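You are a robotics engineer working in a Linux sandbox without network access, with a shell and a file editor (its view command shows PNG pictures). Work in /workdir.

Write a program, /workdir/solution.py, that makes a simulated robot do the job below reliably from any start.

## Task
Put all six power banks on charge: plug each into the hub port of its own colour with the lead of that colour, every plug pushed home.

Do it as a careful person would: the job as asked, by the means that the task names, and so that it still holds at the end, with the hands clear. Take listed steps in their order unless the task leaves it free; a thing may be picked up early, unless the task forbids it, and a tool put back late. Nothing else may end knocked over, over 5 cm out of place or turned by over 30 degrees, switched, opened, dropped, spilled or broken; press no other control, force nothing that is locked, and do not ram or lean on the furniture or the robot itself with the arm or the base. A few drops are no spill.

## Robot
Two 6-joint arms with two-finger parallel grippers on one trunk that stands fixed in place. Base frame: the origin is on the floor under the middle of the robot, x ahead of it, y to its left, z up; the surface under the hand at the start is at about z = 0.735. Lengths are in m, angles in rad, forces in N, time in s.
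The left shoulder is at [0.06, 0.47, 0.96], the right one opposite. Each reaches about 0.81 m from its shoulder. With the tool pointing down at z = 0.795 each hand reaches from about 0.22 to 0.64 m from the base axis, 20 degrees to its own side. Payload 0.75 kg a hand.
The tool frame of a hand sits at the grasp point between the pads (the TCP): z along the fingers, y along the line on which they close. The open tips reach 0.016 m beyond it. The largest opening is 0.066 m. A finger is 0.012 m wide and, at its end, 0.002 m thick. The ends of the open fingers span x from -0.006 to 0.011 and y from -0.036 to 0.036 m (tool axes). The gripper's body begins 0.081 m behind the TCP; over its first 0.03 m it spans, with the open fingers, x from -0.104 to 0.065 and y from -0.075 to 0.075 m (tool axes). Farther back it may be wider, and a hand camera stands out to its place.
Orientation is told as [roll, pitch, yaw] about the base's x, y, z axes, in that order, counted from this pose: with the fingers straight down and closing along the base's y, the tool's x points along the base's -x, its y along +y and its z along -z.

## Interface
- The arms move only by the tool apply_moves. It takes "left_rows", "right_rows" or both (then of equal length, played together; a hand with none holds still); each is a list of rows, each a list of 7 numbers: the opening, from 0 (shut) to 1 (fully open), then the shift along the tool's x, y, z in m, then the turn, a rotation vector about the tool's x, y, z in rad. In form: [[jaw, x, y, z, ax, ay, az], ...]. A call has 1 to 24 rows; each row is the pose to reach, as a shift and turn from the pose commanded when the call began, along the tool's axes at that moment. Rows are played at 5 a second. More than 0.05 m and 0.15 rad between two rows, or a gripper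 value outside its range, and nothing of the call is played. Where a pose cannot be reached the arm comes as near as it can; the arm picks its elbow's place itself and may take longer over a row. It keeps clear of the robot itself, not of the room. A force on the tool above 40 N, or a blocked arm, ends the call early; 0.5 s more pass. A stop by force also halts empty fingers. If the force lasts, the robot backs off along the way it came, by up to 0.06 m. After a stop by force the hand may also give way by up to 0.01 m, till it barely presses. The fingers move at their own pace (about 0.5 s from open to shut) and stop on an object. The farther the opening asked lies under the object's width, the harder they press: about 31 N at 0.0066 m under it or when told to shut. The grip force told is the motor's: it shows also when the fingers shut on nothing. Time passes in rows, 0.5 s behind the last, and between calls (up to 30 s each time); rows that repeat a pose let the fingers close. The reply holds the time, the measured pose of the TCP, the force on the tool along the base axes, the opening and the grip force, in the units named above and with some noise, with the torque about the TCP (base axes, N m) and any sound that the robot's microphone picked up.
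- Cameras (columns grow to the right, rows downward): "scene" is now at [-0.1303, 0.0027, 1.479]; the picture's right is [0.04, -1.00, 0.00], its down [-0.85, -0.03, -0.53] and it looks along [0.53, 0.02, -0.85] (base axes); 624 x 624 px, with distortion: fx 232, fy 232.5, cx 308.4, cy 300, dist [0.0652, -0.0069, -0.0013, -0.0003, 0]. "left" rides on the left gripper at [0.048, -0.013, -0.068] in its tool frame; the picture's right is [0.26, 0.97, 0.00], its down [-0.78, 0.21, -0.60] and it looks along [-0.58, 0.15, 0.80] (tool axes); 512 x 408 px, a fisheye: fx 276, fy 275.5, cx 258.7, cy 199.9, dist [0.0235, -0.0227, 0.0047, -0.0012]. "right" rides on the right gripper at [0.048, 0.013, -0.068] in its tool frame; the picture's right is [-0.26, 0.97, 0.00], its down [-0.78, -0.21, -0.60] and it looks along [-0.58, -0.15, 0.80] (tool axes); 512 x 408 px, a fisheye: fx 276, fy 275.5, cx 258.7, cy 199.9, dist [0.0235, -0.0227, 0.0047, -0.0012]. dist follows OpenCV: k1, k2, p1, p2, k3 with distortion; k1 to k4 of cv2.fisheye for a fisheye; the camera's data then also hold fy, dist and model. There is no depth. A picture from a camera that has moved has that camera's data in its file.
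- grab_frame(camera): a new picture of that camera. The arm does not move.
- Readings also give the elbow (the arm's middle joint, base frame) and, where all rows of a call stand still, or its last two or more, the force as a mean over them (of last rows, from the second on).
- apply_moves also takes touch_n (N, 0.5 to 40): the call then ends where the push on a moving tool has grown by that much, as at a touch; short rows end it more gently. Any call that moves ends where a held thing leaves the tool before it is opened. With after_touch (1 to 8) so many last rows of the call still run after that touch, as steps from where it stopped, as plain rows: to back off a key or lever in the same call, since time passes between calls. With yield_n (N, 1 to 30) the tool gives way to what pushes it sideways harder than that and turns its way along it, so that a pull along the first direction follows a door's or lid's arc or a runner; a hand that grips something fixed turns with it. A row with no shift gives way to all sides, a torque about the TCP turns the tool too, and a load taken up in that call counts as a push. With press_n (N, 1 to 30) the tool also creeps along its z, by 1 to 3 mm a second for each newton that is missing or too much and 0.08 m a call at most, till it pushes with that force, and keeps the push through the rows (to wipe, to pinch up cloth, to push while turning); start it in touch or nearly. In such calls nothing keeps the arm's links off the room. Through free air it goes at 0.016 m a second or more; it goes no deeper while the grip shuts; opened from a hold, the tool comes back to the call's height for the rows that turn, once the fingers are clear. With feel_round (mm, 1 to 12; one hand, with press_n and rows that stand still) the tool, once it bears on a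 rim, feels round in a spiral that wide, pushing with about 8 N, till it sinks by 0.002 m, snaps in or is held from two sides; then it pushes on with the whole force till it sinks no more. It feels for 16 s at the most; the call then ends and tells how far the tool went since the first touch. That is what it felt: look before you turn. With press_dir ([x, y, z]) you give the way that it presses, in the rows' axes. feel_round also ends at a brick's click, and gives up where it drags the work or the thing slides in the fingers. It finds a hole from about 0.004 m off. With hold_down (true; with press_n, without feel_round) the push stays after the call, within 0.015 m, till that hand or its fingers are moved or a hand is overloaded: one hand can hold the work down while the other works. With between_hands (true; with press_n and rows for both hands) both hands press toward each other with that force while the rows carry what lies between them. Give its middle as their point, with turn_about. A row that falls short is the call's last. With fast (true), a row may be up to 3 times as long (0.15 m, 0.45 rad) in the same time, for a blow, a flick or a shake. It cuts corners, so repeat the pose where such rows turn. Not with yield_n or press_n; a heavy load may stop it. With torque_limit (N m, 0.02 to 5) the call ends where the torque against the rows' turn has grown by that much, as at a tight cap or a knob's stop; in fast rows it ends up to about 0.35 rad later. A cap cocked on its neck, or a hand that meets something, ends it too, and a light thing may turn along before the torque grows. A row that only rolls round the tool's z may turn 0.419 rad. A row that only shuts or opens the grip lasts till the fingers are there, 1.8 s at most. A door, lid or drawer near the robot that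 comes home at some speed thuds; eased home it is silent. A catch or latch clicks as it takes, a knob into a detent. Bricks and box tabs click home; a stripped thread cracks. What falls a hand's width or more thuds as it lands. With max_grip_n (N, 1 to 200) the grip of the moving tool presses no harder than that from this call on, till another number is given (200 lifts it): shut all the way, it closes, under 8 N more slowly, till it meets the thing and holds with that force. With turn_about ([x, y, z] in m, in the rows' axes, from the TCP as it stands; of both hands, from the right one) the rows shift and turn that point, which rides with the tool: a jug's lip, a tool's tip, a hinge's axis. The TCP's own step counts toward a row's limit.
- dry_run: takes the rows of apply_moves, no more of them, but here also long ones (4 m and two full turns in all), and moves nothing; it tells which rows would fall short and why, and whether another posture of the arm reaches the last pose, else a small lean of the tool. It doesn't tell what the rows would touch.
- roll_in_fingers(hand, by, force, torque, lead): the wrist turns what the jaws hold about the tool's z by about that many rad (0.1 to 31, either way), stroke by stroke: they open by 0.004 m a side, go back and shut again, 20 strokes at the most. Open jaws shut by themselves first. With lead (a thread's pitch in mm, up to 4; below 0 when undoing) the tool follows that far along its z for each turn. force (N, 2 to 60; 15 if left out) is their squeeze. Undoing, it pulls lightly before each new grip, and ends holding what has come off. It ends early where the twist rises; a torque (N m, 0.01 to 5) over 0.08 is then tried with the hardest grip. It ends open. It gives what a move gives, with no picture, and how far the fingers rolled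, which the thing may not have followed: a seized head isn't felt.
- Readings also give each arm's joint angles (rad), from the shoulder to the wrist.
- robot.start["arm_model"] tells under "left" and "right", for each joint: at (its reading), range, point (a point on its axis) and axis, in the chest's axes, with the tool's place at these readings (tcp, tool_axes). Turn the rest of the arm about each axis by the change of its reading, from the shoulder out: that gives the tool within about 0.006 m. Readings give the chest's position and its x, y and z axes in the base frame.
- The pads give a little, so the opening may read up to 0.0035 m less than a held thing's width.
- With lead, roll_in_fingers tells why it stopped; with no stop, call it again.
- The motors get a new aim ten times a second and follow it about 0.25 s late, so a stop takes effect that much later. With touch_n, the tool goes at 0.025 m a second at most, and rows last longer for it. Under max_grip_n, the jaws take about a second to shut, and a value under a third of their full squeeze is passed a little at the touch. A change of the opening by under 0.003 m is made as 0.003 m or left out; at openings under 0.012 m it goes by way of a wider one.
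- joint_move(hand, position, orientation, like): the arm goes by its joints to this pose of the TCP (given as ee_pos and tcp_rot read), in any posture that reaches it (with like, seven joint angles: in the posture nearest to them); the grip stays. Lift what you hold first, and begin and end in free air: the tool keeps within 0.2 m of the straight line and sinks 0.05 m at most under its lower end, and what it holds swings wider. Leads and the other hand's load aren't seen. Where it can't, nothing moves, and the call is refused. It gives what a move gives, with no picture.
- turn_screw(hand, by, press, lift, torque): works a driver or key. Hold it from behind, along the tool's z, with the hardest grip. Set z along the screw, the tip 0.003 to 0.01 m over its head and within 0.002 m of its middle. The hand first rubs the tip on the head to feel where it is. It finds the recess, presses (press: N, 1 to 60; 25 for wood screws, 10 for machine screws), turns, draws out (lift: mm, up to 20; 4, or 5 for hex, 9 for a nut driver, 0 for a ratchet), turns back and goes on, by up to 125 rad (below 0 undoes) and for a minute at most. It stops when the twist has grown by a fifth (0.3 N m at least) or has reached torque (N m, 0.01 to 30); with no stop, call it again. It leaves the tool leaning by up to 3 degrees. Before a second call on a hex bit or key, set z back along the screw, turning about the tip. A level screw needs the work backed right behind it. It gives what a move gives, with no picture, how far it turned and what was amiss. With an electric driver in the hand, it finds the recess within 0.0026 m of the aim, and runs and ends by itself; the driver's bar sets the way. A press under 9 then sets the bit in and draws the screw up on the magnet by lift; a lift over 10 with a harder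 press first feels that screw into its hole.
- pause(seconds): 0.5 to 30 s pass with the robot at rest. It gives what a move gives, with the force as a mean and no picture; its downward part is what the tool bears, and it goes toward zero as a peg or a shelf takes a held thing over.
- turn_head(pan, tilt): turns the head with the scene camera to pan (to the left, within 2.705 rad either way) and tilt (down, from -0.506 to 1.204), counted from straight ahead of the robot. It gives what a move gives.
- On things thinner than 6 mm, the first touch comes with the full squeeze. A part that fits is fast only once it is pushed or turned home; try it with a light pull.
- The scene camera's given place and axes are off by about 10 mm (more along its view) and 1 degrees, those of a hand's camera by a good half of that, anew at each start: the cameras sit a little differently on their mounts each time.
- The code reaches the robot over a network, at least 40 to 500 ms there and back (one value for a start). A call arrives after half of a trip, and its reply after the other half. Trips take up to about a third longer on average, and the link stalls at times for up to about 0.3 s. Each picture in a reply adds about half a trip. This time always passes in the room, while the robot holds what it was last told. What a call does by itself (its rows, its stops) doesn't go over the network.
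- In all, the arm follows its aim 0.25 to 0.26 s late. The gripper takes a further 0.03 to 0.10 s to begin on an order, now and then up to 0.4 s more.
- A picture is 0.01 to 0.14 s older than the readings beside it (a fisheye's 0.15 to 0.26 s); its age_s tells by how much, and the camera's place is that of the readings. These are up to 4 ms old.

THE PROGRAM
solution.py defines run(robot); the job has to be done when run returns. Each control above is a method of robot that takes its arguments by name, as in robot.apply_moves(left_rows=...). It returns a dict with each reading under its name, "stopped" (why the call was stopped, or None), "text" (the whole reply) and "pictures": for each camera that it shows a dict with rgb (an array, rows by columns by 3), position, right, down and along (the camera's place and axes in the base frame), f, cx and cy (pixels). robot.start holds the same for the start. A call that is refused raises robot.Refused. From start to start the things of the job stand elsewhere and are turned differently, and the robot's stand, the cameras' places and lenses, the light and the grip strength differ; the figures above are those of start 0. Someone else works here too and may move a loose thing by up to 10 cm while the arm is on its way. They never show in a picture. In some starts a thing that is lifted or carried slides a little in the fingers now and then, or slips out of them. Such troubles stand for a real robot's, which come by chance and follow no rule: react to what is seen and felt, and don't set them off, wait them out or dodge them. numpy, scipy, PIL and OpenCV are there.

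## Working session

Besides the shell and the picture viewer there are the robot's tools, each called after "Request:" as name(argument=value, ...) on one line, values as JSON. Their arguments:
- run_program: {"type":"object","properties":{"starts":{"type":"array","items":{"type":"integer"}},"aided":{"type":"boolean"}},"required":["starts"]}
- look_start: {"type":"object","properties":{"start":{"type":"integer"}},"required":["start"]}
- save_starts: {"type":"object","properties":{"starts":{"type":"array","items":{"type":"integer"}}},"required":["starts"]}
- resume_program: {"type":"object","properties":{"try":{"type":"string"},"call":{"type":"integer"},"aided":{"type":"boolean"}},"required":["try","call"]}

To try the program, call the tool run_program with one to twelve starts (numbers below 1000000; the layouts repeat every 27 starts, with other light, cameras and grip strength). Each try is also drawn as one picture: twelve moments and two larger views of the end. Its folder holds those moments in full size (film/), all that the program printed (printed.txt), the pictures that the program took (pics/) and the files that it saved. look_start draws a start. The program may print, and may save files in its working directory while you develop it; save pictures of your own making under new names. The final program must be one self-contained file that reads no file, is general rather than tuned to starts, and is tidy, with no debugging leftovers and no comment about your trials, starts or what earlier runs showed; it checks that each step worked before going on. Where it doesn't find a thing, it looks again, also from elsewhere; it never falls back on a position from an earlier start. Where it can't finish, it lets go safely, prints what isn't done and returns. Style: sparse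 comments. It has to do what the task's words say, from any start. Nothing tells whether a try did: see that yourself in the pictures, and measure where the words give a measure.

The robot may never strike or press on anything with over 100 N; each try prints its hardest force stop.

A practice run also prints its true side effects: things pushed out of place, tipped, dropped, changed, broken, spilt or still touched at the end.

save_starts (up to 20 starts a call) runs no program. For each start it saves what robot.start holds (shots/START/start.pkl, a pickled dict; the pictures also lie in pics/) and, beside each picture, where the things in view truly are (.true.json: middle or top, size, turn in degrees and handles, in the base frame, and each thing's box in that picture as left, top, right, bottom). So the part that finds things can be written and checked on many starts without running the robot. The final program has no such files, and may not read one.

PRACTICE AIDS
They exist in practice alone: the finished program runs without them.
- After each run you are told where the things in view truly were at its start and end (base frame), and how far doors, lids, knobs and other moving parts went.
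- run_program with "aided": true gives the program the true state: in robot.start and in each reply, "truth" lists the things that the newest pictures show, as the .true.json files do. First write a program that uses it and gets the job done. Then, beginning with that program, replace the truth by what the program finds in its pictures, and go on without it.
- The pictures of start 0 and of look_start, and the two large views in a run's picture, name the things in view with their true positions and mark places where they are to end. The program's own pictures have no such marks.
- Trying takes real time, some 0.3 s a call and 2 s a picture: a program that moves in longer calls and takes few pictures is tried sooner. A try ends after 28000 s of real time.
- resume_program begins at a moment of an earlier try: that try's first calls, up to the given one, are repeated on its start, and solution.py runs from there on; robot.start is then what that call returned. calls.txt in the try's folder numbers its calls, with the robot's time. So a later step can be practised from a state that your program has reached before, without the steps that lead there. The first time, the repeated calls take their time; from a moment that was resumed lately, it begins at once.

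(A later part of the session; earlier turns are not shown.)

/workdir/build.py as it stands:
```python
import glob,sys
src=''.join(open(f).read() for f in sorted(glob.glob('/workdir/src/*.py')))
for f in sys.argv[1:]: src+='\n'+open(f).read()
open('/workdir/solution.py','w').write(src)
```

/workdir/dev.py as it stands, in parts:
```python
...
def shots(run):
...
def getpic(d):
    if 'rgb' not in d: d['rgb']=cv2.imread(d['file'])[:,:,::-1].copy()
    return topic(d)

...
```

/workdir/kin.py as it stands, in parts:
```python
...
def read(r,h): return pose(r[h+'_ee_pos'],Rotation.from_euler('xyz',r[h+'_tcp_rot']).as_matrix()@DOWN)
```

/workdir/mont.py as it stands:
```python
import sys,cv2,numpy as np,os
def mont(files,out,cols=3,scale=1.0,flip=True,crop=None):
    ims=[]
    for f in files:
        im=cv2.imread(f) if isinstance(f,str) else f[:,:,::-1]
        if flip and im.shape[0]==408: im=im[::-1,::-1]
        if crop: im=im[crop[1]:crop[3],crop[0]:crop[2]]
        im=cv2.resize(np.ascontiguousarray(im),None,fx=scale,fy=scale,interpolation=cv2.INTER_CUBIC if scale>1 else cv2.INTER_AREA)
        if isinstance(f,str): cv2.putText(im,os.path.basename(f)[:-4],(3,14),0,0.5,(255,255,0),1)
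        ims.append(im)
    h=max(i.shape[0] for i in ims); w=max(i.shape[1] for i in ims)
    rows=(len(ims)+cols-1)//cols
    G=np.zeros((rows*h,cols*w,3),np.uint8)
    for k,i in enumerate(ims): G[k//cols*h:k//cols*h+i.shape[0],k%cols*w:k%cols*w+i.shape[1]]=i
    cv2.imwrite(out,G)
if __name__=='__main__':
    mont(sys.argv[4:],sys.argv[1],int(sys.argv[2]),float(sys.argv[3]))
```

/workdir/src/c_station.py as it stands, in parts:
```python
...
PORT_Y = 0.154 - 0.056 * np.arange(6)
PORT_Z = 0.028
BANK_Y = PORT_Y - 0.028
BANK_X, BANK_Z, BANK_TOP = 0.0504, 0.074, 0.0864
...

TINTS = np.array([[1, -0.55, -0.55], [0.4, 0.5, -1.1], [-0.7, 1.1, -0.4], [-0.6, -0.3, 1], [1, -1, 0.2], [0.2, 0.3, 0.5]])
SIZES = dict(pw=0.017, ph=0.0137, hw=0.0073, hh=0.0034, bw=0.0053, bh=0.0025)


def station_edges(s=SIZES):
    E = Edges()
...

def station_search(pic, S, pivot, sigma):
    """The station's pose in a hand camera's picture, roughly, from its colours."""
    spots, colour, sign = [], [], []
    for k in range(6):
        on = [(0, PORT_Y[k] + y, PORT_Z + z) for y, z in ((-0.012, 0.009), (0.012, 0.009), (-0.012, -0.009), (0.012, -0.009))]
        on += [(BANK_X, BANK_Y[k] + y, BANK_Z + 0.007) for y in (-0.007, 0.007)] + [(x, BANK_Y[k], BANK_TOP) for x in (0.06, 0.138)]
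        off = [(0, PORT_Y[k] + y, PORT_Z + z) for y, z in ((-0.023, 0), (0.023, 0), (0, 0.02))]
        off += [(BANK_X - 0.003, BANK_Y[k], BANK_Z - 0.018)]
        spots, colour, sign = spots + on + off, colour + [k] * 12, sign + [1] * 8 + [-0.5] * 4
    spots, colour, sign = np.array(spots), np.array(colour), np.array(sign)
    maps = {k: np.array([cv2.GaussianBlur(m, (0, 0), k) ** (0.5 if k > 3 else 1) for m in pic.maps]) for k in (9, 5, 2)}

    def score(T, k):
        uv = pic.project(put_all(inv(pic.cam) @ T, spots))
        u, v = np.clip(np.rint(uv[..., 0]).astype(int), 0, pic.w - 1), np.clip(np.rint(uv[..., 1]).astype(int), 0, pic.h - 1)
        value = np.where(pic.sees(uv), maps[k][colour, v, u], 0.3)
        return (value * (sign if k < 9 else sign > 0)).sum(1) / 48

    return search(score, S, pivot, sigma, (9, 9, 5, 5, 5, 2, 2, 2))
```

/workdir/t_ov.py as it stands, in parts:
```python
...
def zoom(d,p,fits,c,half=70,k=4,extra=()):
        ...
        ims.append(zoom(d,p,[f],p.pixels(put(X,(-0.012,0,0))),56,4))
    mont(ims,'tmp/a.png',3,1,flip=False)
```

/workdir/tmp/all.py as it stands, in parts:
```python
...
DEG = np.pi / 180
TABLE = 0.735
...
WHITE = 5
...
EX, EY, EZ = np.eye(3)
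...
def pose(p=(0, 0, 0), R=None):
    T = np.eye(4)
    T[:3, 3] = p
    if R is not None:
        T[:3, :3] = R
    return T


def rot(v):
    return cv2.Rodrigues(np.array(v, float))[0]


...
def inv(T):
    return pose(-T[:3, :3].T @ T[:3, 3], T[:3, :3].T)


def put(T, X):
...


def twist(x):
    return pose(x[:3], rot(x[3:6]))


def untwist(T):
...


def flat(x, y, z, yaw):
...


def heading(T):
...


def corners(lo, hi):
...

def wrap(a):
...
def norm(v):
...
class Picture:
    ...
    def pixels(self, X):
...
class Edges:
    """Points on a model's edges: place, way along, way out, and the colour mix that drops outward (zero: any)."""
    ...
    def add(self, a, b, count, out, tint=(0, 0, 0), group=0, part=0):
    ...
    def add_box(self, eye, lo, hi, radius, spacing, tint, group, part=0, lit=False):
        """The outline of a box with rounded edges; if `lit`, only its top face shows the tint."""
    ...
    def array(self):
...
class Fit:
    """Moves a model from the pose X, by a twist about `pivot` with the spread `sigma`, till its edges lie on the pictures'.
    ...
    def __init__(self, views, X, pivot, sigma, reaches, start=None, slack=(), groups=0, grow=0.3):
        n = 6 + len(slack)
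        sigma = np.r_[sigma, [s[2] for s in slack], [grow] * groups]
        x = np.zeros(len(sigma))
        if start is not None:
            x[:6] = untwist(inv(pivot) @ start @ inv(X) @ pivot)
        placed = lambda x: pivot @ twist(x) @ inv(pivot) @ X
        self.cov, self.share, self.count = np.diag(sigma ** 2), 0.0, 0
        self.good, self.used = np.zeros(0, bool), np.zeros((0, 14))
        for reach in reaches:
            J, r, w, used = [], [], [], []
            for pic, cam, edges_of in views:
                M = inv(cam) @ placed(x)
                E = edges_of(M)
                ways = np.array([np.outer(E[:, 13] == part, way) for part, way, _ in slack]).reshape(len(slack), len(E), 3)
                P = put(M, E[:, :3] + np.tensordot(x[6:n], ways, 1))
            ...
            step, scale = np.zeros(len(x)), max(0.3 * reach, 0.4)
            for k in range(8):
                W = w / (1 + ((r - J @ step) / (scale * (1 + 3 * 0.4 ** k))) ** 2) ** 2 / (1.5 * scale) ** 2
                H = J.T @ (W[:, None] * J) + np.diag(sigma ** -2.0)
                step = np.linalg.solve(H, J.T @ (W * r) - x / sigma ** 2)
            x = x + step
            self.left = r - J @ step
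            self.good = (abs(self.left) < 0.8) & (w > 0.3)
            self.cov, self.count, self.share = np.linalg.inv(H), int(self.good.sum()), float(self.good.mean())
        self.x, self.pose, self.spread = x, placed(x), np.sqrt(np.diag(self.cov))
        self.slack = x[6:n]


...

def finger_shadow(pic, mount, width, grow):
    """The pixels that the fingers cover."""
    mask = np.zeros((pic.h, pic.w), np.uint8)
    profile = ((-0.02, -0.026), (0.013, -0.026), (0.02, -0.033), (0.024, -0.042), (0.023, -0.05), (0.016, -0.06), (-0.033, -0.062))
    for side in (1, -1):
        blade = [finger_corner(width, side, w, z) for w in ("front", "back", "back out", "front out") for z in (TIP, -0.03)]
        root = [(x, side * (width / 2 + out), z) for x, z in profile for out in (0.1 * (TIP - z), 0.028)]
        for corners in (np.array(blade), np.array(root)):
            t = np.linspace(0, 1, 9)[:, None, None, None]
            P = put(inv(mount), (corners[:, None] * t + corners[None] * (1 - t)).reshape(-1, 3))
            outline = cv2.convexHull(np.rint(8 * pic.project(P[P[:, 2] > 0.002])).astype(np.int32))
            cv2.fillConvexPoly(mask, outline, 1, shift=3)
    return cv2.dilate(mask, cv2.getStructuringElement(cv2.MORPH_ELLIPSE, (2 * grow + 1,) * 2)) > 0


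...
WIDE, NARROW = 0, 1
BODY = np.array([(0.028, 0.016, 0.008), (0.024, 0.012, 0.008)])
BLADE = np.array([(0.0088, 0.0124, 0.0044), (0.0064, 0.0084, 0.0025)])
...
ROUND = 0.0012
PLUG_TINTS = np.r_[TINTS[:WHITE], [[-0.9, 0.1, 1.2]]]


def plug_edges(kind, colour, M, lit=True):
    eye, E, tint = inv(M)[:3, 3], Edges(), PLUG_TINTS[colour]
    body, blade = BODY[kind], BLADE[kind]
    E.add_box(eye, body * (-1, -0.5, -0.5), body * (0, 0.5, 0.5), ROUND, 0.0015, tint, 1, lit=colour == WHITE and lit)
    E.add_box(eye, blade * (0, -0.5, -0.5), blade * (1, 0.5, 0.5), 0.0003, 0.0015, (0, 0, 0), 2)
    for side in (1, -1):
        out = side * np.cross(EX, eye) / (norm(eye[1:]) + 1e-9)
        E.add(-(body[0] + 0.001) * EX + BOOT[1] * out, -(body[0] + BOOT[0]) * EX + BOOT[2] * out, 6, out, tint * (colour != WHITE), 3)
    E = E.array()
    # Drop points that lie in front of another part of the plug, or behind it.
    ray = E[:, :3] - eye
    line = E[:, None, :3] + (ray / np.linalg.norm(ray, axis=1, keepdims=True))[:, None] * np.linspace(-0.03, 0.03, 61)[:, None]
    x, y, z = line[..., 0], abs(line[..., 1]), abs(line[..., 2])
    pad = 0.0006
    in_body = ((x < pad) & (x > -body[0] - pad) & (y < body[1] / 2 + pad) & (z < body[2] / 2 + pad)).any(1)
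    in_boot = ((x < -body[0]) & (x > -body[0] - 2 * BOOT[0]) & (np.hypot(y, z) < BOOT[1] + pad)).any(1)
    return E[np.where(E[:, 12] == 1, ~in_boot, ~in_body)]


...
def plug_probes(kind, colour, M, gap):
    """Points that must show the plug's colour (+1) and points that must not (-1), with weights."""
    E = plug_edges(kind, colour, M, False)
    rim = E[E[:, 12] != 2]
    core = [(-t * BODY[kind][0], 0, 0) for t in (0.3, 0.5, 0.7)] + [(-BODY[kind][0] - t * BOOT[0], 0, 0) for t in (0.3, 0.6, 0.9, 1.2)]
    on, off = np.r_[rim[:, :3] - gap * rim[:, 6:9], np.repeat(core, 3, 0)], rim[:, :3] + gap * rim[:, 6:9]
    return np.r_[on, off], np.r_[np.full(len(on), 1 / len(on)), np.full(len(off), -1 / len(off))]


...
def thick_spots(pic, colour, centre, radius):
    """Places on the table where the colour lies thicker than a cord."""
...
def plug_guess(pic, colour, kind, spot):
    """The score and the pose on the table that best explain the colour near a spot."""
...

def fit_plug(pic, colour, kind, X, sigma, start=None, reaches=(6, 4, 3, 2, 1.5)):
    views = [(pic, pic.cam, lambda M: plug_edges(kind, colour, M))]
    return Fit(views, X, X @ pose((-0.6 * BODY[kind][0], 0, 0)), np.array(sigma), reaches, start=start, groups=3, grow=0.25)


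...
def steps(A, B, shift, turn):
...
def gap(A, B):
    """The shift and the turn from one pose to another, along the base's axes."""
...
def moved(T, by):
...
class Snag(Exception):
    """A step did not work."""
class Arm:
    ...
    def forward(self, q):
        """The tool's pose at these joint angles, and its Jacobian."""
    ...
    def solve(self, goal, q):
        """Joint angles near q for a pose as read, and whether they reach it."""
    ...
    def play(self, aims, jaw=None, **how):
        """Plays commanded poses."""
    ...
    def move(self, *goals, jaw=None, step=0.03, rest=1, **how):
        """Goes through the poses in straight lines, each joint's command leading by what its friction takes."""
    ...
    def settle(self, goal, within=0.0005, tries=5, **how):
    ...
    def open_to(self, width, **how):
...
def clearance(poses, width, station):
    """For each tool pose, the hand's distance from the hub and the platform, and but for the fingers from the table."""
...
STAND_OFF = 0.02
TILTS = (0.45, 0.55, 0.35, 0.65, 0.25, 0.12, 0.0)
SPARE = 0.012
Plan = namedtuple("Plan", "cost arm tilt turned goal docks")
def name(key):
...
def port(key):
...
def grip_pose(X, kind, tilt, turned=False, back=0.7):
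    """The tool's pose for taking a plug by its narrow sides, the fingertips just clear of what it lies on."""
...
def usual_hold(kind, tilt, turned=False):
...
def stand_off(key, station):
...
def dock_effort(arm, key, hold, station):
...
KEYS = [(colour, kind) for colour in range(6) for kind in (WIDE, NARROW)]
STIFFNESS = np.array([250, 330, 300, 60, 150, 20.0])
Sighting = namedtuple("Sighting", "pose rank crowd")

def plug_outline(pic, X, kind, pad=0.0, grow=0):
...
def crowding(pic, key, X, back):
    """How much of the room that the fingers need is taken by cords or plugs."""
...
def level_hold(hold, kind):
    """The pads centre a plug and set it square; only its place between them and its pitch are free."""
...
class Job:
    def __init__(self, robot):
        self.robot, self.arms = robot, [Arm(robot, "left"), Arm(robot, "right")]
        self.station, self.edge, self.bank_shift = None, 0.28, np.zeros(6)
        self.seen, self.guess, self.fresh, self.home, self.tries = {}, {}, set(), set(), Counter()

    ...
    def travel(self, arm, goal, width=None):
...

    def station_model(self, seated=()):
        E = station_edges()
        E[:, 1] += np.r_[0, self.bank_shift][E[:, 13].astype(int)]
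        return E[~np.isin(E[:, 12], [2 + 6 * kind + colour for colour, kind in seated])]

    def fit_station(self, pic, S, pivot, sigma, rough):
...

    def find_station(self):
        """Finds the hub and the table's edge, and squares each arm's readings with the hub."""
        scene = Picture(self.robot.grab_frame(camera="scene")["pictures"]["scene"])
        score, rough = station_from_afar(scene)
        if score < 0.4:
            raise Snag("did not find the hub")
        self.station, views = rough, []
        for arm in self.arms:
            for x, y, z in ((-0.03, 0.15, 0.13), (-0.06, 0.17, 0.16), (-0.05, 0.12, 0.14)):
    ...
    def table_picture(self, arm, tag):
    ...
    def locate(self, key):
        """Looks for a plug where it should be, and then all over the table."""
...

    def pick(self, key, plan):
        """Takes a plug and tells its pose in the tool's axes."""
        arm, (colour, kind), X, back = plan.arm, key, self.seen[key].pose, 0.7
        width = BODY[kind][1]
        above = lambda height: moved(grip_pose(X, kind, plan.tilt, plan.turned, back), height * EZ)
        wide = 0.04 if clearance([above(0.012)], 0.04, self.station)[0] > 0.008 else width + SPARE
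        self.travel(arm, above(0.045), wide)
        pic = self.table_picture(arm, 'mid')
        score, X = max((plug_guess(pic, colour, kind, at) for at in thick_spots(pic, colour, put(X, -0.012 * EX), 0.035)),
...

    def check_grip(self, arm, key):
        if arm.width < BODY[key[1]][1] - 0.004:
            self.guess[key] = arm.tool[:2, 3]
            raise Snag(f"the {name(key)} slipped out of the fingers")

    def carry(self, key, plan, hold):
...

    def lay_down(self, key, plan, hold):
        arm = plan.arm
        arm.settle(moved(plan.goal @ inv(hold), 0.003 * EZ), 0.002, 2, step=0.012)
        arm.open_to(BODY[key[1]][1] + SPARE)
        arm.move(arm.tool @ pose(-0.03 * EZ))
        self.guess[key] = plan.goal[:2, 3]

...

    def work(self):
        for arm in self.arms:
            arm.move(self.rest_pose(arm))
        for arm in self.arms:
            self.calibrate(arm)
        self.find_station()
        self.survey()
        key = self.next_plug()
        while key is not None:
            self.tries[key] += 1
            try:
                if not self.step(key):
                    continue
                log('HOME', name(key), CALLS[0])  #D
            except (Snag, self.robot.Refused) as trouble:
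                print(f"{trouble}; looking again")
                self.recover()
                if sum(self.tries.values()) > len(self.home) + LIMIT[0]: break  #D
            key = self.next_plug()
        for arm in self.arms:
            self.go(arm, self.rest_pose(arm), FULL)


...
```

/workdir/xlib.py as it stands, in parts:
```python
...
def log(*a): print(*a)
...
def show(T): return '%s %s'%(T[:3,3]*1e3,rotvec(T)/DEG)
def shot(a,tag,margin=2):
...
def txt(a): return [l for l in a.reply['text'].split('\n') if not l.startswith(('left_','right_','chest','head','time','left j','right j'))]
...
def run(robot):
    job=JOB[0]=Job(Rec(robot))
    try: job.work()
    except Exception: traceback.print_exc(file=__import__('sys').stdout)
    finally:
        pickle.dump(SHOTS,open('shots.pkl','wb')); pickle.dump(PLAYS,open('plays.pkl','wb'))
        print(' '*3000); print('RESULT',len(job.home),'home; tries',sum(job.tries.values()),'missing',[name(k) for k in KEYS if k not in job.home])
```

```bash
cd /workdir; python3 - <<'EOF'
import re
def sub(f,a,b,cnt=1):
    s=open(f).read(); assert a in s,(f,a); open(f,'w').write(s.replace(a,b) if cnt==0 else s.replace(a,b,cnt))
def cut(f,a,b,new):
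    s=open(f).read(); i=s.index(a); j=s.index(b,i) if b else len(s); open(f,'w').write(s[:i]+new+s[j:])
open('ed.py','w').write('''def sub(f,a,b,cnt=1):
    f='/workdir/src/'+f+'.py'; s=open(f).read(); assert a in s,(f,a); open(f,'w').write(s.replace(a,b) if cnt==0 else s.replace(a,b,cnt))
def cut(f,a,b,new):
    f='/workdir/src/'+f+'.py'; s=open(f).read(); i=s.index(a); j=s.index(b,i) if b else len(s); open(f,'w').write(s[:i]+new+s[j:])
''')
from ed import *
sub('b_fit',"        self.slack = x[6:n]\n","        self.slack, self.merit = x[6:n], self.count - 0.5 * (len(self.good) - self.count) - 0.5 * norm(x / sigma) ** 2\n")
sub('b_fit',"self.x, self.pose, self.spread = x, placed(x), np.sqrt(np.diag(self.cov))","self.x, self.pose = x, placed(x)")
sub('b_fit',"self.cov, self.share, self.count = np.diag(sigma ** 2), 0.0, 0","self.share, self.count = 0.0, 0")
sub('b_fit',"self.cov, self.count, self.share = np.linalg.inv(H), int(self.good.sum()), float(self.good.mean())","self.count, self.share = int(self.good.sum()), float(self.good.mean())")
cut('c_station',"SIZES = dict","def station_search",'''

def port_edges():
    E = Edges()
    for k in range(6):
        for centre, half, counts, cut, sign, group, part in (
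                ((0, PORT_Y[k], PORT_Z), (0.017, 0.0137), (9, 7), 0.003, 1, 1, 0),
                ((-0.0003, PORT_Y[k], PORT_Z), (0.0073, 0.0034), (5, 2), 0.001, -1, 2 + k, 0),
                ((BANK_X, BANK_Y[k], BANK_Z), (0.0053, 0.0025), (4, 2), 0.0008, -1, 8 + k, 1 + k)):
            for out, along, a, b, count in ((EZ, EY, half[1], half[0], counts[0]), (EY, EZ, half[0], half[1], counts[1])):
                for side in (1, -1):
                    mid = centre + side * a * out
                    E.add(mid - (b - cut) * along, mid + (b - cut) * along, count, side * out, sign * TINTS[k], group, part)
    return E.array()


PORT_EDGES = port_edges()


def station_edges(M, shifts, filled):
    """The edges of the patches, of the ports that aren't filled, of the banks and of the hub's front corners."""
    eye, banks, hub = inv(M)[:3, 3], Edges(), Edges()
    ray = PORT_EDGES[:, :3] - eye
    ports = PORT_EDGES[(ray[:, 0] > 0.25 * np.linalg.norm(ray, axis=1)) & ~np.isin(PORT_EDGES[:, 12], [2 + 6 * kind + k for k, kind in filled])]
    for k in np.flatnonzero(abs(BANK_Y - eye[1]) < 0.13):
        banks.add_box(eye, (BANK_X, BANK_Y[k] - 0.0115, 0.05), (0.146, BANK_Y[k] + 0.0115, BANK_TOP), 0.0033, 0.007, TINTS[k], 14, 1 + k)
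    hub.add_box(eye, (0, -0.185, 0), (0.16, 0.185, 0.05), 0.0025, 0.007, (-0.33, -0.33, -0.33), 15)
    banks, hub = banks.array(), hub.array()
    E = np.vstack([ports, banks[(banks[:, 2] > 0.081) | (banks[:, 2] > 0.072) & (banks[:, 0] < 0.06)], hub[(hub[:, 0] < 0.01) & (hub[:, 5] > 0.9)]])
    E[:, 1] += np.r_[0, shifts][E[:, 13].astype(int)]
    return E


''')
sub('c_station',"[0.2, 0.3, 0.5]])\n\n\n\ndef","[0.2, 0.3, 0.5]])\n\n\ndef") if "[0.2, 0.3, 0.5]])\n\n\n\ndef" in open('src/c_station.py').read() else 0
cut('c_tplug',"def fit_plug",None,'''def fit_plug(pic, key, X, sigma, starts=(), reaches=(5, 3, 2, 1.5)):
    """The best fit from each of the starts, and from a little nearer and farther along the line of sight."""
    colour, kind = key
    views = [(pic, pic.cam, lambda M: plug_edges(kind, colour, M))]
    fit = lambda start: Fit(views, X, X @ pose((-0.6 * BODY[kind][0], 0, 0)), np.array(sigma), reaches, start=start, groups=3, grow=0.25)
    best = max(map(fit, starts or [X]), key=lambda fit: fit.merit)
    ray = best.pose[:3, 3] - pic.cam[:3, 3]
    others = [fit(pose(t * ray) @ best.pose) for t in (-0.04, 0.04)] if best.share < 0.9 else []
    return max([best] + others, key=lambda fit: fit.merit)
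''')
sub('b_hand','def finger_shadow(pic, mount, width, grow):','def finger_shadow(pic, mount, width, grow, sides=(1, -1)):')
sub('b_hand','''(-0.033, -0.062))
    for side in (1, -1):''','''(-0.033, -0.062))
    for side in sides:''')
sub('g_job',"STIFFNESS = np.array([250, 330, 300, 60, 150, 20.0])","STIFFNESS = np.array([120, 250, 280, 50, 120, 15.0])")
cut('g_job',"    def station_model","    def find_station",'''    def fit_station(self, pic, S, pivot, sigma, rough, filled=()):
        start = station_search(pic, S, pivot, sigma)[0] if rough else None
        views = [(pic, pic.cam, lambda M: station_edges(M, self.bank_shift, self.home | set(filled)))]
        return Fit(views, S, pivot, sigma, (8, 5, 3, 2, 1.5), start=start, groups=15, grow=0.4, slack=[(1 + k, EY, 0.0008) for k in range(6)])

''')
sub('g_job',"self.seen, self.guess, self.fresh, self.home, self.tries = {}, {}, set(), set(), Counter()","self.seen, self.guess, self.tries = {}, {}, Counter()\n        self.fresh, self.offered, self.home = set(), set(), set()")
cut('g_job',"    def pick(self","    def check_grip",'''    def pick(self, key, plan, X, on_table=True):
        """Takes a plug and tells its pose in the tool's axes."""
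        arm, (colour, kind), back = plan.arm, key, 0.7
        width = BODY[kind][1]
        above = lambda height: moved(grip_pose(X, kind, plan.tilt, plan.turned, back), height * EZ)
        wide = 0.04 if clearance([above(0.012)], 0.04, self.station)[0] > 0.008 else width + SPARE
        self.travel(arm, above(0.045), wide)
        if on_table:
            pic = self.table_picture(arm, 'mid')
            starts = [X] + [plug_guess(pic, colour, kind, at)[1] for at in thick_spots(pic, colour, put(X, -0.012 * EX), 0.035)]
            fits = [fit_plug(pic, key, start, (0.004, 0.004, 0.006, 0.05, 0.07, 0.08)) for start in starts if abs(wrap(heading(start) - heading(X))) < 0.3]
            fit = max(fits, key=lambda fit: fit.merit)
        else:
            fit = self.fit_seated(shot(arm, 'mid'), key)[0]
        log(' mid %.2f %d' % (fit.share, fit.count), show(fit.pose))  #D
        if fit.share < 0.55 or fit.count < 20:
            raise Snag(f"the {name(key)} is not where it was")
        X = fit.pose
        if on_table:
            back = min((0.7, 0.55, 0.4, 0.82), key=lambda back: crowding(pic, key, X, back) + 0.03 * abs(back - 0.7))
        arm.settle(above(0.012), 0.0015, 2)
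        fit = fit_plug(shot(arm, 'near'), key, X, (0.003, 0.003, 0.003, 0.04, 0.05, 0.04))
        log(' near %.2f %d' % (fit.share, fit.count), show(fit.pose), back)  #D
        if fit.share < 0.5:
            raise Snag(f"lost sight of the {name(key)}")
        X = fit.pose
        arm.settle(above(0.01), 0.0015, 2, jaw=width + SPARE)
        arm.settle(above(0), 0.001, 2, step=0.005)
        log(' down', gap(above(0), arm.tool)[:3] * 1e3, arm.force)  #D
        fit = fit_plug(shot(arm, 'open'), key, X, (0.0012, 0.001, 0.001, 0.02, 0.02, 0.02))
        hold = inv(arm.tool) @ (fit.pose if fit.share > 0.55 else X)
        arm.open_to(0)
        log(' open %.2f %d' % (fit.share, fit.count), show(hold), 'width', arm.width, arm.grip)  #D
        if not -0.003 < arm.width - width < 0.0003:
            raise Snag(f"missed the {name(key)}")
        return level_hold(hold, kind)

''')
cut('g_job',"    def lay_down","    def work",'''    def lay_down(self, arm, key, hold, X):
        arm.settle(moved(X @ inv(hold), 0.003 * EZ), 0.002, 2, step=0.012)
        self.release(arm)
        self.guess[key] = X[:2, 3]

    def release(self, arm):
        arm.open_to(arm.width + 0.011)
        arm.move(arm.tool @ pose(-0.035 * EZ), step=0.012)

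    # ------------------------------------------------------------ plugging in

    def fit_hold(self, pic, arm, key, hold):
        """The plug's pose between the pads; where it doesn't fit well, a wider search shows whether it has slid."""
        X, hidden = arm.tool @ hold, pic.hidden
        pic.hidden = finger_shadow(pic, arm.mount, arm.width, 0, (np.sign(arm.mount[1, 3]),))
        fit = kept = fit_plug(pic, key, X, (0.0008, 0.0003, 0.0008, 0.01, 0.03, 0.01))
        if kept.share < 0.72:
            pivot = X @ pose(-0.7 * BODY[key[1]][0] * EX)
            starts = [pivot @ twist((x, 0, z, 0, pitch, 0)) @ inv(pivot) @ X for x, z, pitch in SLIPS]
            slid = fit_plug(pic, key, X, (0.004, 0.0003, 0.003, 0.01, 0.2, 0.01), starts)
            fit = slid if slid.merit > kept.merit + 6 else kept
        pic.hidden = hidden
        self.holdinfo = 'p %d %.2f%s' % (fit.count, fit.share, ' SLID(%.2f)' % kept.share * (fit is not kept))  #D
        return level_hold(inv(arm.tool) @ fit.pose, key[1]) if fit.share > 0.45 else hold

    def fit_port(self, pic, key, S, rough):
        """The station's pose and the port's."""
        for other in self.home - {key}:
            pic.hidden |= plug_outline(pic, S @ port(other), other[1], 0.002)
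        sigma = np.r_[[0.008 if rough else 0.003] * 3, [0.015 if rough else 0.006] * 3]
        fit = self.fit_station(pic, S, S @ port(key), sigma, rough)
        if fit.share < 0.65:
            fit = max(fit, self.fit_station(pic, S, S @ port(key), 2.5 * sigma, True), key=lambda fit: fit.merit)
        self.portinfo = 's %d %.2f' % (fit.count, fit.share)  #D
        if fit.share < 0.5 or fit.count < 16:
            log(self.portinfo)  #D
            raise Snag("could not make out the port")
        return fit.pose, fit.pose @ port(key) @ pose((self.bank_shift + fit.slack)[key[0]] * (key[1] == NARROW) * EY)

    def fit_seated(self, pic, key):
        """The fit of a plug in its port, and how far it stands out."""
        hidden = pic.hidden.copy()
        pic.hidden |= plug_outline(pic, self.station @ port(key), key[1], 0.002)
        _, P = self.fit_port(pic, key, self.station, True)
        pic.hidden = hidden
        fit = fit_plug(pic, key, P, (0.005, 0.0005, 0.0005, 0.02, 0.04, 0.03), [P @ pose(-t * EX) for t in (0, 0.003, 0.006)], blade=False)
        log('  seat', self.portinfo, 'p %d %.2f' % (fit.count, fit.share), show(inv(P) @ fit.pose))  #D
        return fit, -(inv(P) @ fit.pose)[0, 3]

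    def sight(self, arm, key, hold, S, tag, rough=False):
        """The plug's pose in the hand, the station's pose and the port's, all from one picture."""
        self.check_grip(arm, key)
        pic = shot(arm, tag, 1)
        hold = self.fit_hold(pic, arm, key, hold)
        pic.hidden |= plug_outline(pic, arm.tool @ hold, key[1], grow=1)
        S, P = self.fit_port(pic, key, S, rough)
        log('  %-5s' % tag, self.holdinfo, self.portinfo, 'hold', put(hold, (0, 0, 0))[[0, 2]] * 1e3, '%.1f' % (np.arctan2(hold[2, 0], -hold[0, 0]) / DEG), 'tip', show(inv(P) @ arm.tool @ hold @ pose(BLADE[key[1]][0] * EX)))  #D
        return hold, S, P

    def stroke(self, arm, aim, axis):
        """Backs off and comes up to a commanded pose in one even move, so that the joints' friction repeats."""
        back = moved(aim, -STAND_OFF * axis)
        arm.play(steps(arm.aim, back, 0.01, 0.05) + [back] + steps(back, aim, 0.004, 1) + [aim])

    def line_up(self, arm, key, hold, S, P, offset):
        """Brings the tip of the blade into the mouth of the port."""
        tip = pose(BLADE[key[1]][0] * EX)
        wanted = lambda depth: P @ pose(np.r_[depth, offset]) @ inv(hold @ tip)
        arm.move(wanted(-0.006), step=0.004)
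        for k in range(9):
            hold, S, P = self.sight(arm, key, hold, S, 'al%d' % k)
            miss = untwist(inv(P @ pose(np.r_[0, offset])) @ arm.tool @ hold @ tip)
            if abs(miss[1:3]).max() < 0.0007 + 0.0001 * k and miss[0] > -0.0015 and norm(miss[3:]) < 0.05:
                return hold, S, P
            change = gap(arm.tool, wanted(0.0005 if k else -0.0005)) * (0.7 if k else 1)
            self.stroke(arm, pose(arm.aim[:3, 3] + change[:3], rot(change[3:]) @ arm.aim[:3, :3]), P[:3, 0])
        raise Snag(f"could not line up the {name(key)}")

    def push(self, arm, P):
        """Pushes straight in, harder while nothing gives; tells whether the plug snapped home."""
        axis, start, lag, J = P[:3, 0], arm.read, arm.lag, arm.forward(arm.q)[1]
        lever = start[:3, :3] @ (0.013 * EZ)
        force, side, gone, snapped = 1.5, np.zeros(3), 0.0, False

        def press(force, lead):
            q = arm.solve(moved(start, (gone + lead) * axis), arm.q)[0]
            wrench = force * axis + side
            aim = arm.forward(q - lag + J.T @ np.r_[wrench, np.cross(lever, wrench)] / STIFFNESS)[0]
            arm.play(steps(arm.aim, aim, 0.004, 1) + [aim] * 2)

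        while force < (14 if gone < 0.0015 else 22) and gone < 0.014 and -arm.force @ axis < 32:
            press(force, 0.001)
            shift = put(arm.read, 0.013 * EZ) - put(start, 0.013 * EZ)
            before, gone = gone, shift @ axis
            side = P[:3, :3] @ np.clip(side @ P[:3, :3] - shift @ P[:3, :3] * (0, 400, 1000), (0, -3, -7), (0, 3, 7))
            log('   push %.1f' % force, shift @ P[:3, :3] * 1e3, (side @ P[:3, :3])[1:], 'F', arm.force @ P[:3, :3], *txt(arm))  #D
            if snapped:
                break
            snapped = "snap" in arm.reply["text"]
            if gone - before < 0.001 and not snapped:
                force += 2.5 if force < 9 else 2
        side = np.zeros(3)
        press(-1, 0)
        return snapped

    def dock(self, arm, key, hold):
        """Puts a held plug into its port and lets go; if it won't enter, it is laid down in front of the hub."""
        self.offered.add(key)
        hold, S, P = self.sight(arm, key, hold, self.station, 'entry', True)
        arm.move(stand_off(key, S) @ inv(hold), step=0.012)
        hold, S, P = self.sight(arm, key, hold, S, 'down', True)
        try:
            for offset in ((0, 0), (0, 0), (0, 0.0012), (0, -0.0012)):
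                hold, S, P = self.line_up(arm, key, hold, S, P, np.array(offset))
                if self.push(arm, P):
                    return self.release(arm)
                hold, S, P = self.sight(arm, key, hold, S, 'end')
                if put(inv(P) @ arm.tool @ hold, BLADE[key[1]][0] * EX)[0] > 0.003:
                    return self.release(arm)
                arm.move(stand_off(key, S) @ inv(hold), step=0.004)
            raise Snag(f"the {name(key)} did not go in")
        except Snag:
            if arm.width > 0.005:
                X = S @ flat(-0.06, port(key)[1, 3], BODY[key[1]][2] / 2, 0)
                arm.move(stand_off(key, S) @ inv(hold), moved(X, port(key)[2, 3] * EZ) @ inv(hold), step=0.008)
                self.lay_down(arm, key, hold, X)
            raise
        finally:
            self.station = flat(*S[:2, 3], TABLE, heading(S))

    def port_plan(self, key):
        options = [(dock_effort(arm, key, usual_hold(key[1], tilt), self.station) + (tilt - 0.45) ** 2, arm, tilt) for arm in self.arms for tilt in TILTS]
        cost, arm, tilt = min(options, key=lambda option: option[0])
        return Plan(cost, arm, tilt, False, None, True)

    def inspect(self, key, arm=None):
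        """Looks at a port and notes whether its plug is home; tells the plug's pose if it is in there at all."""
        plan = self.port_plan(key)
        for height in ([None] if arm else []) + [0.04, 0.02]:
            if height:
                arm = plan.arm
                self.travel(arm, moved(grip_pose(self.station @ port(key), key[1], plan.tilt), height * EZ), 0.04)
            else:
                arm.open_to(0.04)
            fit, out = self.fit_seated(shot(arm, 'seat'), key)
            if fit.share > 0.55 and fit.count > 12:
                (self.home.add if out < 0.0015 else self.home.discard)(key)
                return fit.pose
        self.home.discard(key)
        self.offered.discard(key)
        return None

    def step(self, key):
        """Brings a plug a step nearer home."""
        X = self.inspect(key) if key in self.offered else None
        if key in self.home:
            return
        if X is not None:
            plan = self.port_plan(key)
            self.push(plan.arm, self.sight(plan.arm, key, self.pick(key, plan, X, False), self.station, 'again', True)[2])
            self.release(plan.arm)
        else:
            self.locate(key)
            plan, X = self.plan(key), self.seen[key].pose
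            if plan is None:
                raise Snag(f"found no grip for the {name(key)}")
            log('PLAN', name(key), 'cost %.2f' % plan.cost, plan.arm.hand, plan.tilt, plan.turned, 'dock' if plan.docks else show(inv(self.station) @ plan.goal), 'from', show(inv(self.station) @ X))  #D
            hold = self.pick(key, plan, X)
            self.carry(key, plan, hold)
            if not plan.docks:
                return self.lay_down(plan.arm, key, hold, plan.goal)
            self.dock(plan.arm, key, hold)
        self.inspect(key, plan.arm)

''')
sub('g_job','''                if not self.step(key):
                    continue
                log('HOME', name(key), CALLS[0])  #D
''','''                self.step(key)
                log('HOME' if key in self.home else 'STEP', name(key), CALLS[0])  #D
                if key not in self.home and self.tries[key] % 3:
                    continue
''')
sub('g_job','Sighting = namedtuple','SLIPS = [(0, 0, 0), (0.004, 0, 0), (-0.004, 0, 0), (0, 0.003, 0), (0, -0.003, 0), (0, -0.006, 0), (0, 0, 0.2), (0, 0, -0.2), (0, 0, 0.45), (0, 0, -0.45)]\nSighting = namedtuple')
sub('c_tplug',"def fit_plug(pic, key, X, sigma, starts=(), reaches=(5, 3, 2, 1.5)):","def fit_plug(pic, key, X, sigma, starts=(), blade=True):")
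sub('c_tplug',"np.array(sigma), reaches, start=start","np.array(sigma), (5, 3, 2, 1.5), start=start")
sub('c_tplug',"lambda M: plug_edges(kind, colour, M))]\n    fit","lambda M: plug_edges(kind, colour, M, colour == WHITE, blade))]\n    fit")
sub('c_tplug',"def plug_edges(kind, colour, M, lit=True):","def plug_edges(kind, colour, M, lit=False, bare=True):")
sub('c_tplug',"lit=colour == WHITE and lit","lit=lit")
sub('c_tplug',"plug_edges(kind, colour, M, False)","plug_edges(kind, colour, M)")
sub('c_tplug',"    E.add_box(eye, blade *","    if bare:\n        E.add_box(eye, blade *")
sub('c_tplug',"tint * (colour != WHITE), 3)","tint * (not lit), 3)")
EOF
cat > t_ov4.py <<'EOF'
from t_ov import *
S=shots(21); ims=[]
for n,key,X in ((139,(5,0),(457.3,-182.5,734,-10.3)),(148,(5,0),(456.1,-182.6,737.1,-10.6)),(200,(5,1),(374.2,-177.6,738.7,-40.9))):
    d=S[n]; p=getpic(d); X=flat(*np.array(X[:3])*1e-3,X[3]*DEG)
    f=fit_plug(p,key,X,(0.003, 0.003, 0.003, 0.04, 0.05, 0.04))
    print(n,f.count,f.share,show(f.pose),show(inv(d['tool'])@f.pose))
    ims.append(zoom(d,p,[f],p.pixels(put(X,(-0.012,0,0))),52,4))
for n,key,h in ((164,(5,0),([-16.6,0,26.3],-152.7)),(212,(5,1),([-15.3,0,22],-155.5)),(317,(5,1),([-15.3,0,28.2],-142.3))):
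    d=S[n]; p=getpic(d); p.hidden=finger_shadow(p,d['mount'],d['width'],0,(1,))
    hold=pose(np.array(h[0])*1e-3,rot((0,h[1]*DEG,0))); X=d['tool']@hold
    f=fit_plug(p,key,X,(0.003, 0.0003, 0.003, 0.01, 0.04, 0.01))
    print(n,f.count,f.share,show(inv(d['tool'])@f.pose))
    ims.append(zoom(d,p,[f],p.pixels(put(X,(-0.012,0,0))),52,4))
mont(ims,'tmp/a.png',3,1,flip=False)
EOF
python3 t_ov4.py
```

```text
139 76 0.8735632183908046 [ 453.347 -180.069  738.747] [ -1.079  -1.403 -10.519] [  6.474 -12.232  67.693] [   0.02  -155.666   -2.712]
148 47 0.618421052631579 [ 451.79  -180.837  739.36 ] [ -0.175   0.642 -11.066] [-13.533   0.036  21.916] [   0.69  -153.571   -0.588]
200 41 0.7454545454545455 [ 373.927 -176.965  738.688] [  0.841   0.69  -40.743] [-14.965  -0.927  23.48 ] [   0.    -153.48     0.535]
164 33 0.4714285714285714 [-13.273  -0.326  22.777] [   0.194 -151.634    0.059]
212 29 0.6904761904761905 [-15.787  -0.067  22.388] [   0.433 -155.296   -0.071]
317 22 0.6470588235294118 [-14.817  -0.065  26.181] [   0.184 -143.209   -0.107]
```

View /workdir/tmp/a.png

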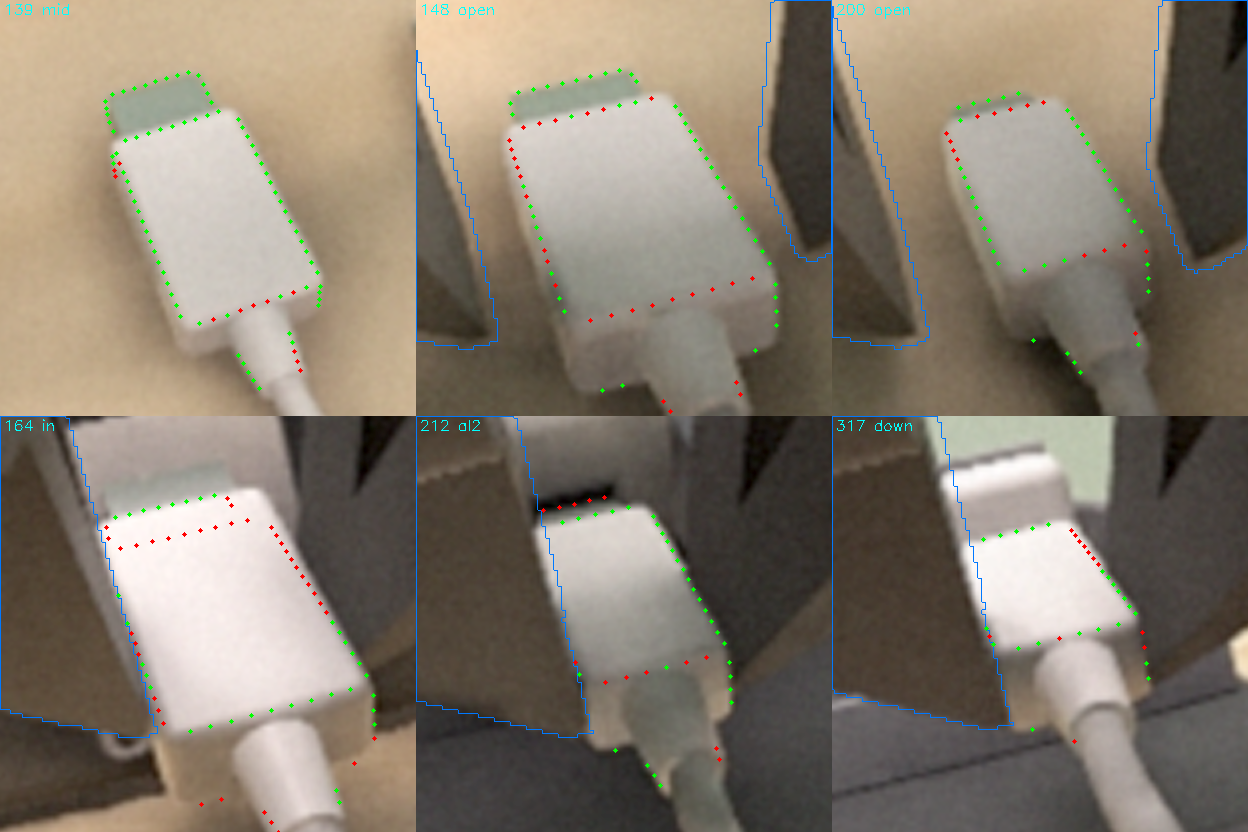

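```bash
cd /workdir; python3 - <<'EOF'
from ed import *
sub('c_tplug',"[[-0.9, 0.1, 1.2]]","[[-0.5, 0.1, 1.2]]")
EOF
cat > t_hold.py <<'EOF'
from dev import *
import time
S=shots(21)
class A: pass
job=Job.__new__(Job); job.home=set(); job.bank_shift=np.zeros(6); job.station=flat(.4244,.0788,TABLE,-7.9*DEG)
for key,n0,n1,X in (((5,0),148,166,(452,-181,739.3,-10.6)),((5,1),200,234,(374.2,-177.6,738.7,-40.9)),((1,1),53,83,(373.5,225.9,736.7,19.1)),((0,1),659,687,None)):
    d=S[n0]; p=getpic(d)
    X=flat(*np.array(X[:3])*1e-3,X[3]*DEG) if X else d['tool']@pose((-.018,0,.016),rot((0,-176.4*DEG,0)))
    f=fit_plug(p,key,X,(0.003, 0.003, 0.003, 0.04, 0.05, 0.04)); hold=level_hold(inv(d['tool'])@f.pose,key[1]); print(key,f.count,f.share,show(hold))
    St=job.station
    for n in [n for n in S if n0<n<=n1 and S[n]['tag']!='off']:
        d=S[n]; p=getpic(d); a=A(); a.tool=d['tool']; a.mount=d['mount']; a.width=d['width']
        shot=lambda *x:p
        import dev; dev.shot=shot
        np.set_printoptions(precision=1)
        t=time.time(); print(n,end='')
        hold,St,P=job.sight(a,key,hold,St,d['tag'],d['tag'] in('entry','down'))
    print('%.2f s'%(time.time()-t))
EOF
python3 t_hold.py
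```

```text
(5, 0) 45 0.5921052631578947 [-13.527   0.     21.98 ] [  -0.    -153.714   -0.   ]
151  entry p 55 0.74 SLID(0.45) s 139 0.99 hold [-14.4  19.5] 21.9 tip [-34.7  -3.9  49.6] [-0.8 -5.2  0.6]
153  down  p 51 0.70 s 63 0.83 hold [-14.5  19.7] 22.5 tip [-32.6   7.2   7.4] [  1.3 -33.5   0.3]
156  al0   p 47 0.68 s 60 0.81 hold [-14.8  19.3] 21.6 tip [-17.4  -0.2   7. ] [ -0.1 -35.2  -0.3]
158  al1   p 52 0.76 s 52 0.79 hold [-14.8  19.1] 21.5 tip [-15.7  -2.7   4.3] [ -0.6 -35.   -0.1]
160  al2   p 49 0.72 s 54 0.76 hold [-14.7  19.2] 21.6 tip [-15.8  -1.3   4.4] [ -0.4 -35.   -0.2]
162  al3   p 51 0.69 s 55 0.76 hold [-14.8  19.1] 20.8 tip [-15.    0.4   6. ] [ -0.  -36.2   0.1]
164  in    p 58 0.78 s 54 0.75 hold [-14.8  19.2] 21.1 tip [-9.6 -1.3  5.5] [ -0.1 -35.7  -0.2]
166  push  p 51 0.73 s 56 0.76 hold [-14.8  19.3] 21.3 tip [-5.1 -1.4  6. ] [ -0.  -35.5  -0.4]
0.04 s
(5, 1) 46 0.8363636363636363 [-15.3   0.   23.9] [  -0.  -153.8   -0. ]
203  entry p 33 0.75 s 119 1.00 hold [-16.   23.3] 26.3 tip [-88.1  -9.1   4.5] [-0.6 -0.1 -0.6]
205  down  p 36 0.82 s 116 0.97 hold [-16.  23.] 25.7 tip [-19.9  -4.6  -1.6] [-0.8  1.2 -0.6]
208  al0   p 29 0.66 s 112 0.94 hold [-16.   22.8] 25.9 tip [-6.9  0.3 -2.7] [-0.3  3.6 -0.3]
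210  al1   p 33 0.75 s 81 0.96 hold [-15.9  22.7] 25.9 tip [-2.9  2.2  0.2] [-0.   3.4  0.2]
212  al2   p 33 0.75 s 69 0.96 hold [-15.9  22.6] 25.4 tip [-1.3  0.3  0.3] [-0.5  2.6 -0.2]
214  in    p 37 0.90 s 65 0.96 hold [-16.3  22.2] 24.8 tip [0.4 2.2 0. ] [-0.5  2.2  0.1]
226  end   p 37 0.88 s 68 0.92 hold [-16.2  22. ] 24.5 tip [ 0.5  3.1 -2.4] [-0.4  1.8  0.1]
230  al0   p 37 0.82 s 100 0.97 hold [-16.2  21.8] 23.3 tip [-7.4 -0.7  0.7] [-0.2 -1.6 -0.3]
232  al1   p 41 0.91 s 64 0.94 hold [-16.   21.8] 23.6 tip [-1.3  0.4  0.4] [ 0.1 -1.6 -0. ]
234  in    p 40 0.89 s 63 0.94 hold [-16.   21.9] 23.7 tip [-0.   2.3  0.4] [-0.2 -1.   0.4]
0.04 s
(1, 1) 46 0.9787234042553191 [-13.6   0.   22.8] [  -0.  -154.7   -0. ]
56  entry p 34 0.89 s 243 1.00 hold [-13.5  22.4] 25.6 tip [-89.8   3.4   4.9] [ 0.6 -0.7  0.1]
58  down  p 37 0.97 s 238 1.00 hold [-13.2  22. ] 25.5 tip [-21.4  -0.2  -2.6] [ 0.5  0.4 -0.2]
61  al0   p 34 0.89 s 218 0.99 hold [-13.1  21.8] 25.4 tip [-4.2  1.4  0.5] [ 0.1  0.5 -0. ]
63  al1   p 36 0.95 s 213 0.99 hold [-13.   21.5] 25.7 tip [-2.9 -0.9  0. ] [ 0.3 -0.   0. ]
65  al2   p 31 0.97 s 199 0.99 hold [-12.9  21.2] 25.3 tip [-1.2  1.1 -1. ] [-0.  -0.1 -0.1]
67  al3   p 29 0.91 s 204 0.99 hold [-12.8  21.1] 25.3 tip [-1.9 -0.1  0.5] [ 0.1  0.  -0.1]
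69  in    p 32 0.89 s 184 0.98 hold [-12.7  20.9] 25.1 tip [ 1.5 -1.5 -0.6] [ 0.   0.1 -0. ]
79  push  p 32 0.84 s 179 0.98 hold [-12.6  20.5] 24.3 tip [ 3.9 -0.5 -0.2] [ 0.4 -0.9 -0.2]
83  end   p 30 0.79 s 152 0.98 hold [-12.7  20.3] 23.9 tip [ 7.8 -0.5 -0.1] [ 0.1 -0.9  0.2]
0.04 s
(0, 1) 61 0.9838709677419355 [-17.9   0.   15.9] [  -0.  -176.4   -0. ]
663  entry p 46 0.92 s 98 0.99 hold [-17.8  14.3] 1.1 tip [-89.1   4.3   5.7] [-1.8 -1.8 -1.1]
665  down  p 47 0.92 s 142 0.80 hold [-17.4  13.6] 0.1 tip [-21.8   1.7   0.1] [ 0.  -0.3  0. ]
668  al0   p 45 0.90 s 34 1.00 hold [-17.1  13.2] 0.2 tip [-5.1  1.  -0.5] [0.4 0.5 0.1]
670  al1   p 49 0.98 s 26 0.96 hold [-16.9  12.9] 0.1 tip [-1.7  0.3 -0.1] [-0.2  0.5  0.5]
672  al2   p 47 0.92 s 33 1.00 hold [-16.7  12.5] -0.5 tip [-1.7 -0.6 -0.9] [ 0.1 -0.5  0. ]
674  in    p 49 0.96 s 27 0.96 hold [-16.6  12.6] 0.5 tip [ 1.5 -0.7 -0.9] [ 0.5  1.6 -0.1]
681  push  p 40 0.78 s 24 0.92 hold [-16.6  12.2] 0.1 tip [ 4.1 -0.5 -0.5] [ 0.6  1.4 -0.2]
687  end   p 39 0.76 s 19 0.79 hold [-16.4  12.1] 0.1 tip [ 7.1 -0.6 -0.4] [0.5 1.7 0.2]
0.04 s
```

```bash
cd /workdir; python3 - <<'EOF'
from ed import *
cut('g_job',"    def fit_hold","    def fit_port",'''    def fit_hold(self, pic, arm, key, hold):
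        """The plug's pose between the pads; where it doesn't fit well, a wider search shows whether it has slid."""
        X, last, hidden = arm.tool @ self.gripped, arm.tool @ hold, pic.hidden
        pic.hidden = finger_shadow(pic, arm.mount, arm.width, 0, (np.sign(arm.mount[1, 3]),))
        fit = kept = fit_plug(pic, key, X, (0.0012, 0.0003, 0.0012, 0.01, 0.05, 0.01), [last])
        if kept.share < 0.72:
            pivot = last @ pose(-0.7 * BODY[key[1]][0] * EX)
            starts = [pivot @ twist((x, 0, z, 0, pitch, 0)) @ inv(pivot) @ last for x, z, pitch in SLIPS]
            slid = fit_plug(pic, key, X, (0.004, 0.0003, 0.003, 0.01, 0.2, 0.01), starts)
            if slid.merit > kept.merit + 6:
                fit, self.gripped = slid, level_hold(inv(arm.tool) @ slid.pose, key[1])
        pic.hidden = hidden
        self.holdinfo = 'p %d %.2f%s' % (fit.count, fit.share, ' SLID(%.2f)' % kept.share * (fit is not kept))  #D
        return inv(arm.tool) @ fit.pose if fit.share > 0.45 else hold

''')
sub('g_job',"        return level_hold(hold, kind)\n","        self.gripped = level_hold(hold, kind)\n        return self.gripped\n")
sub('g_job',"self.station, self.edge, self.bank_shift = None, 0.28, np.zeros(6)","self.station, self.edge, self.bank_shift, self.gripped = None, 0.28, np.zeros(6), None")
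sub('g_job',"put(hold, (0, 0, 0))[[0, 2]] * 1e3","hold[:3, 3] * 1e3")
EOF
sed -i "s/'missing',\[name(k) for k in KEYS if k not in job.home\]/'missing',' '.join(COLOURS[k[0]][0]+'WN'[k[1]] for k in KEYS if k not in job.home)/; s/print(' '\*3000)/print(' '*2300)/" xlib.py; python3 build.py xlib.py; python3 -c "import solution"
```

```text
(no output)
```

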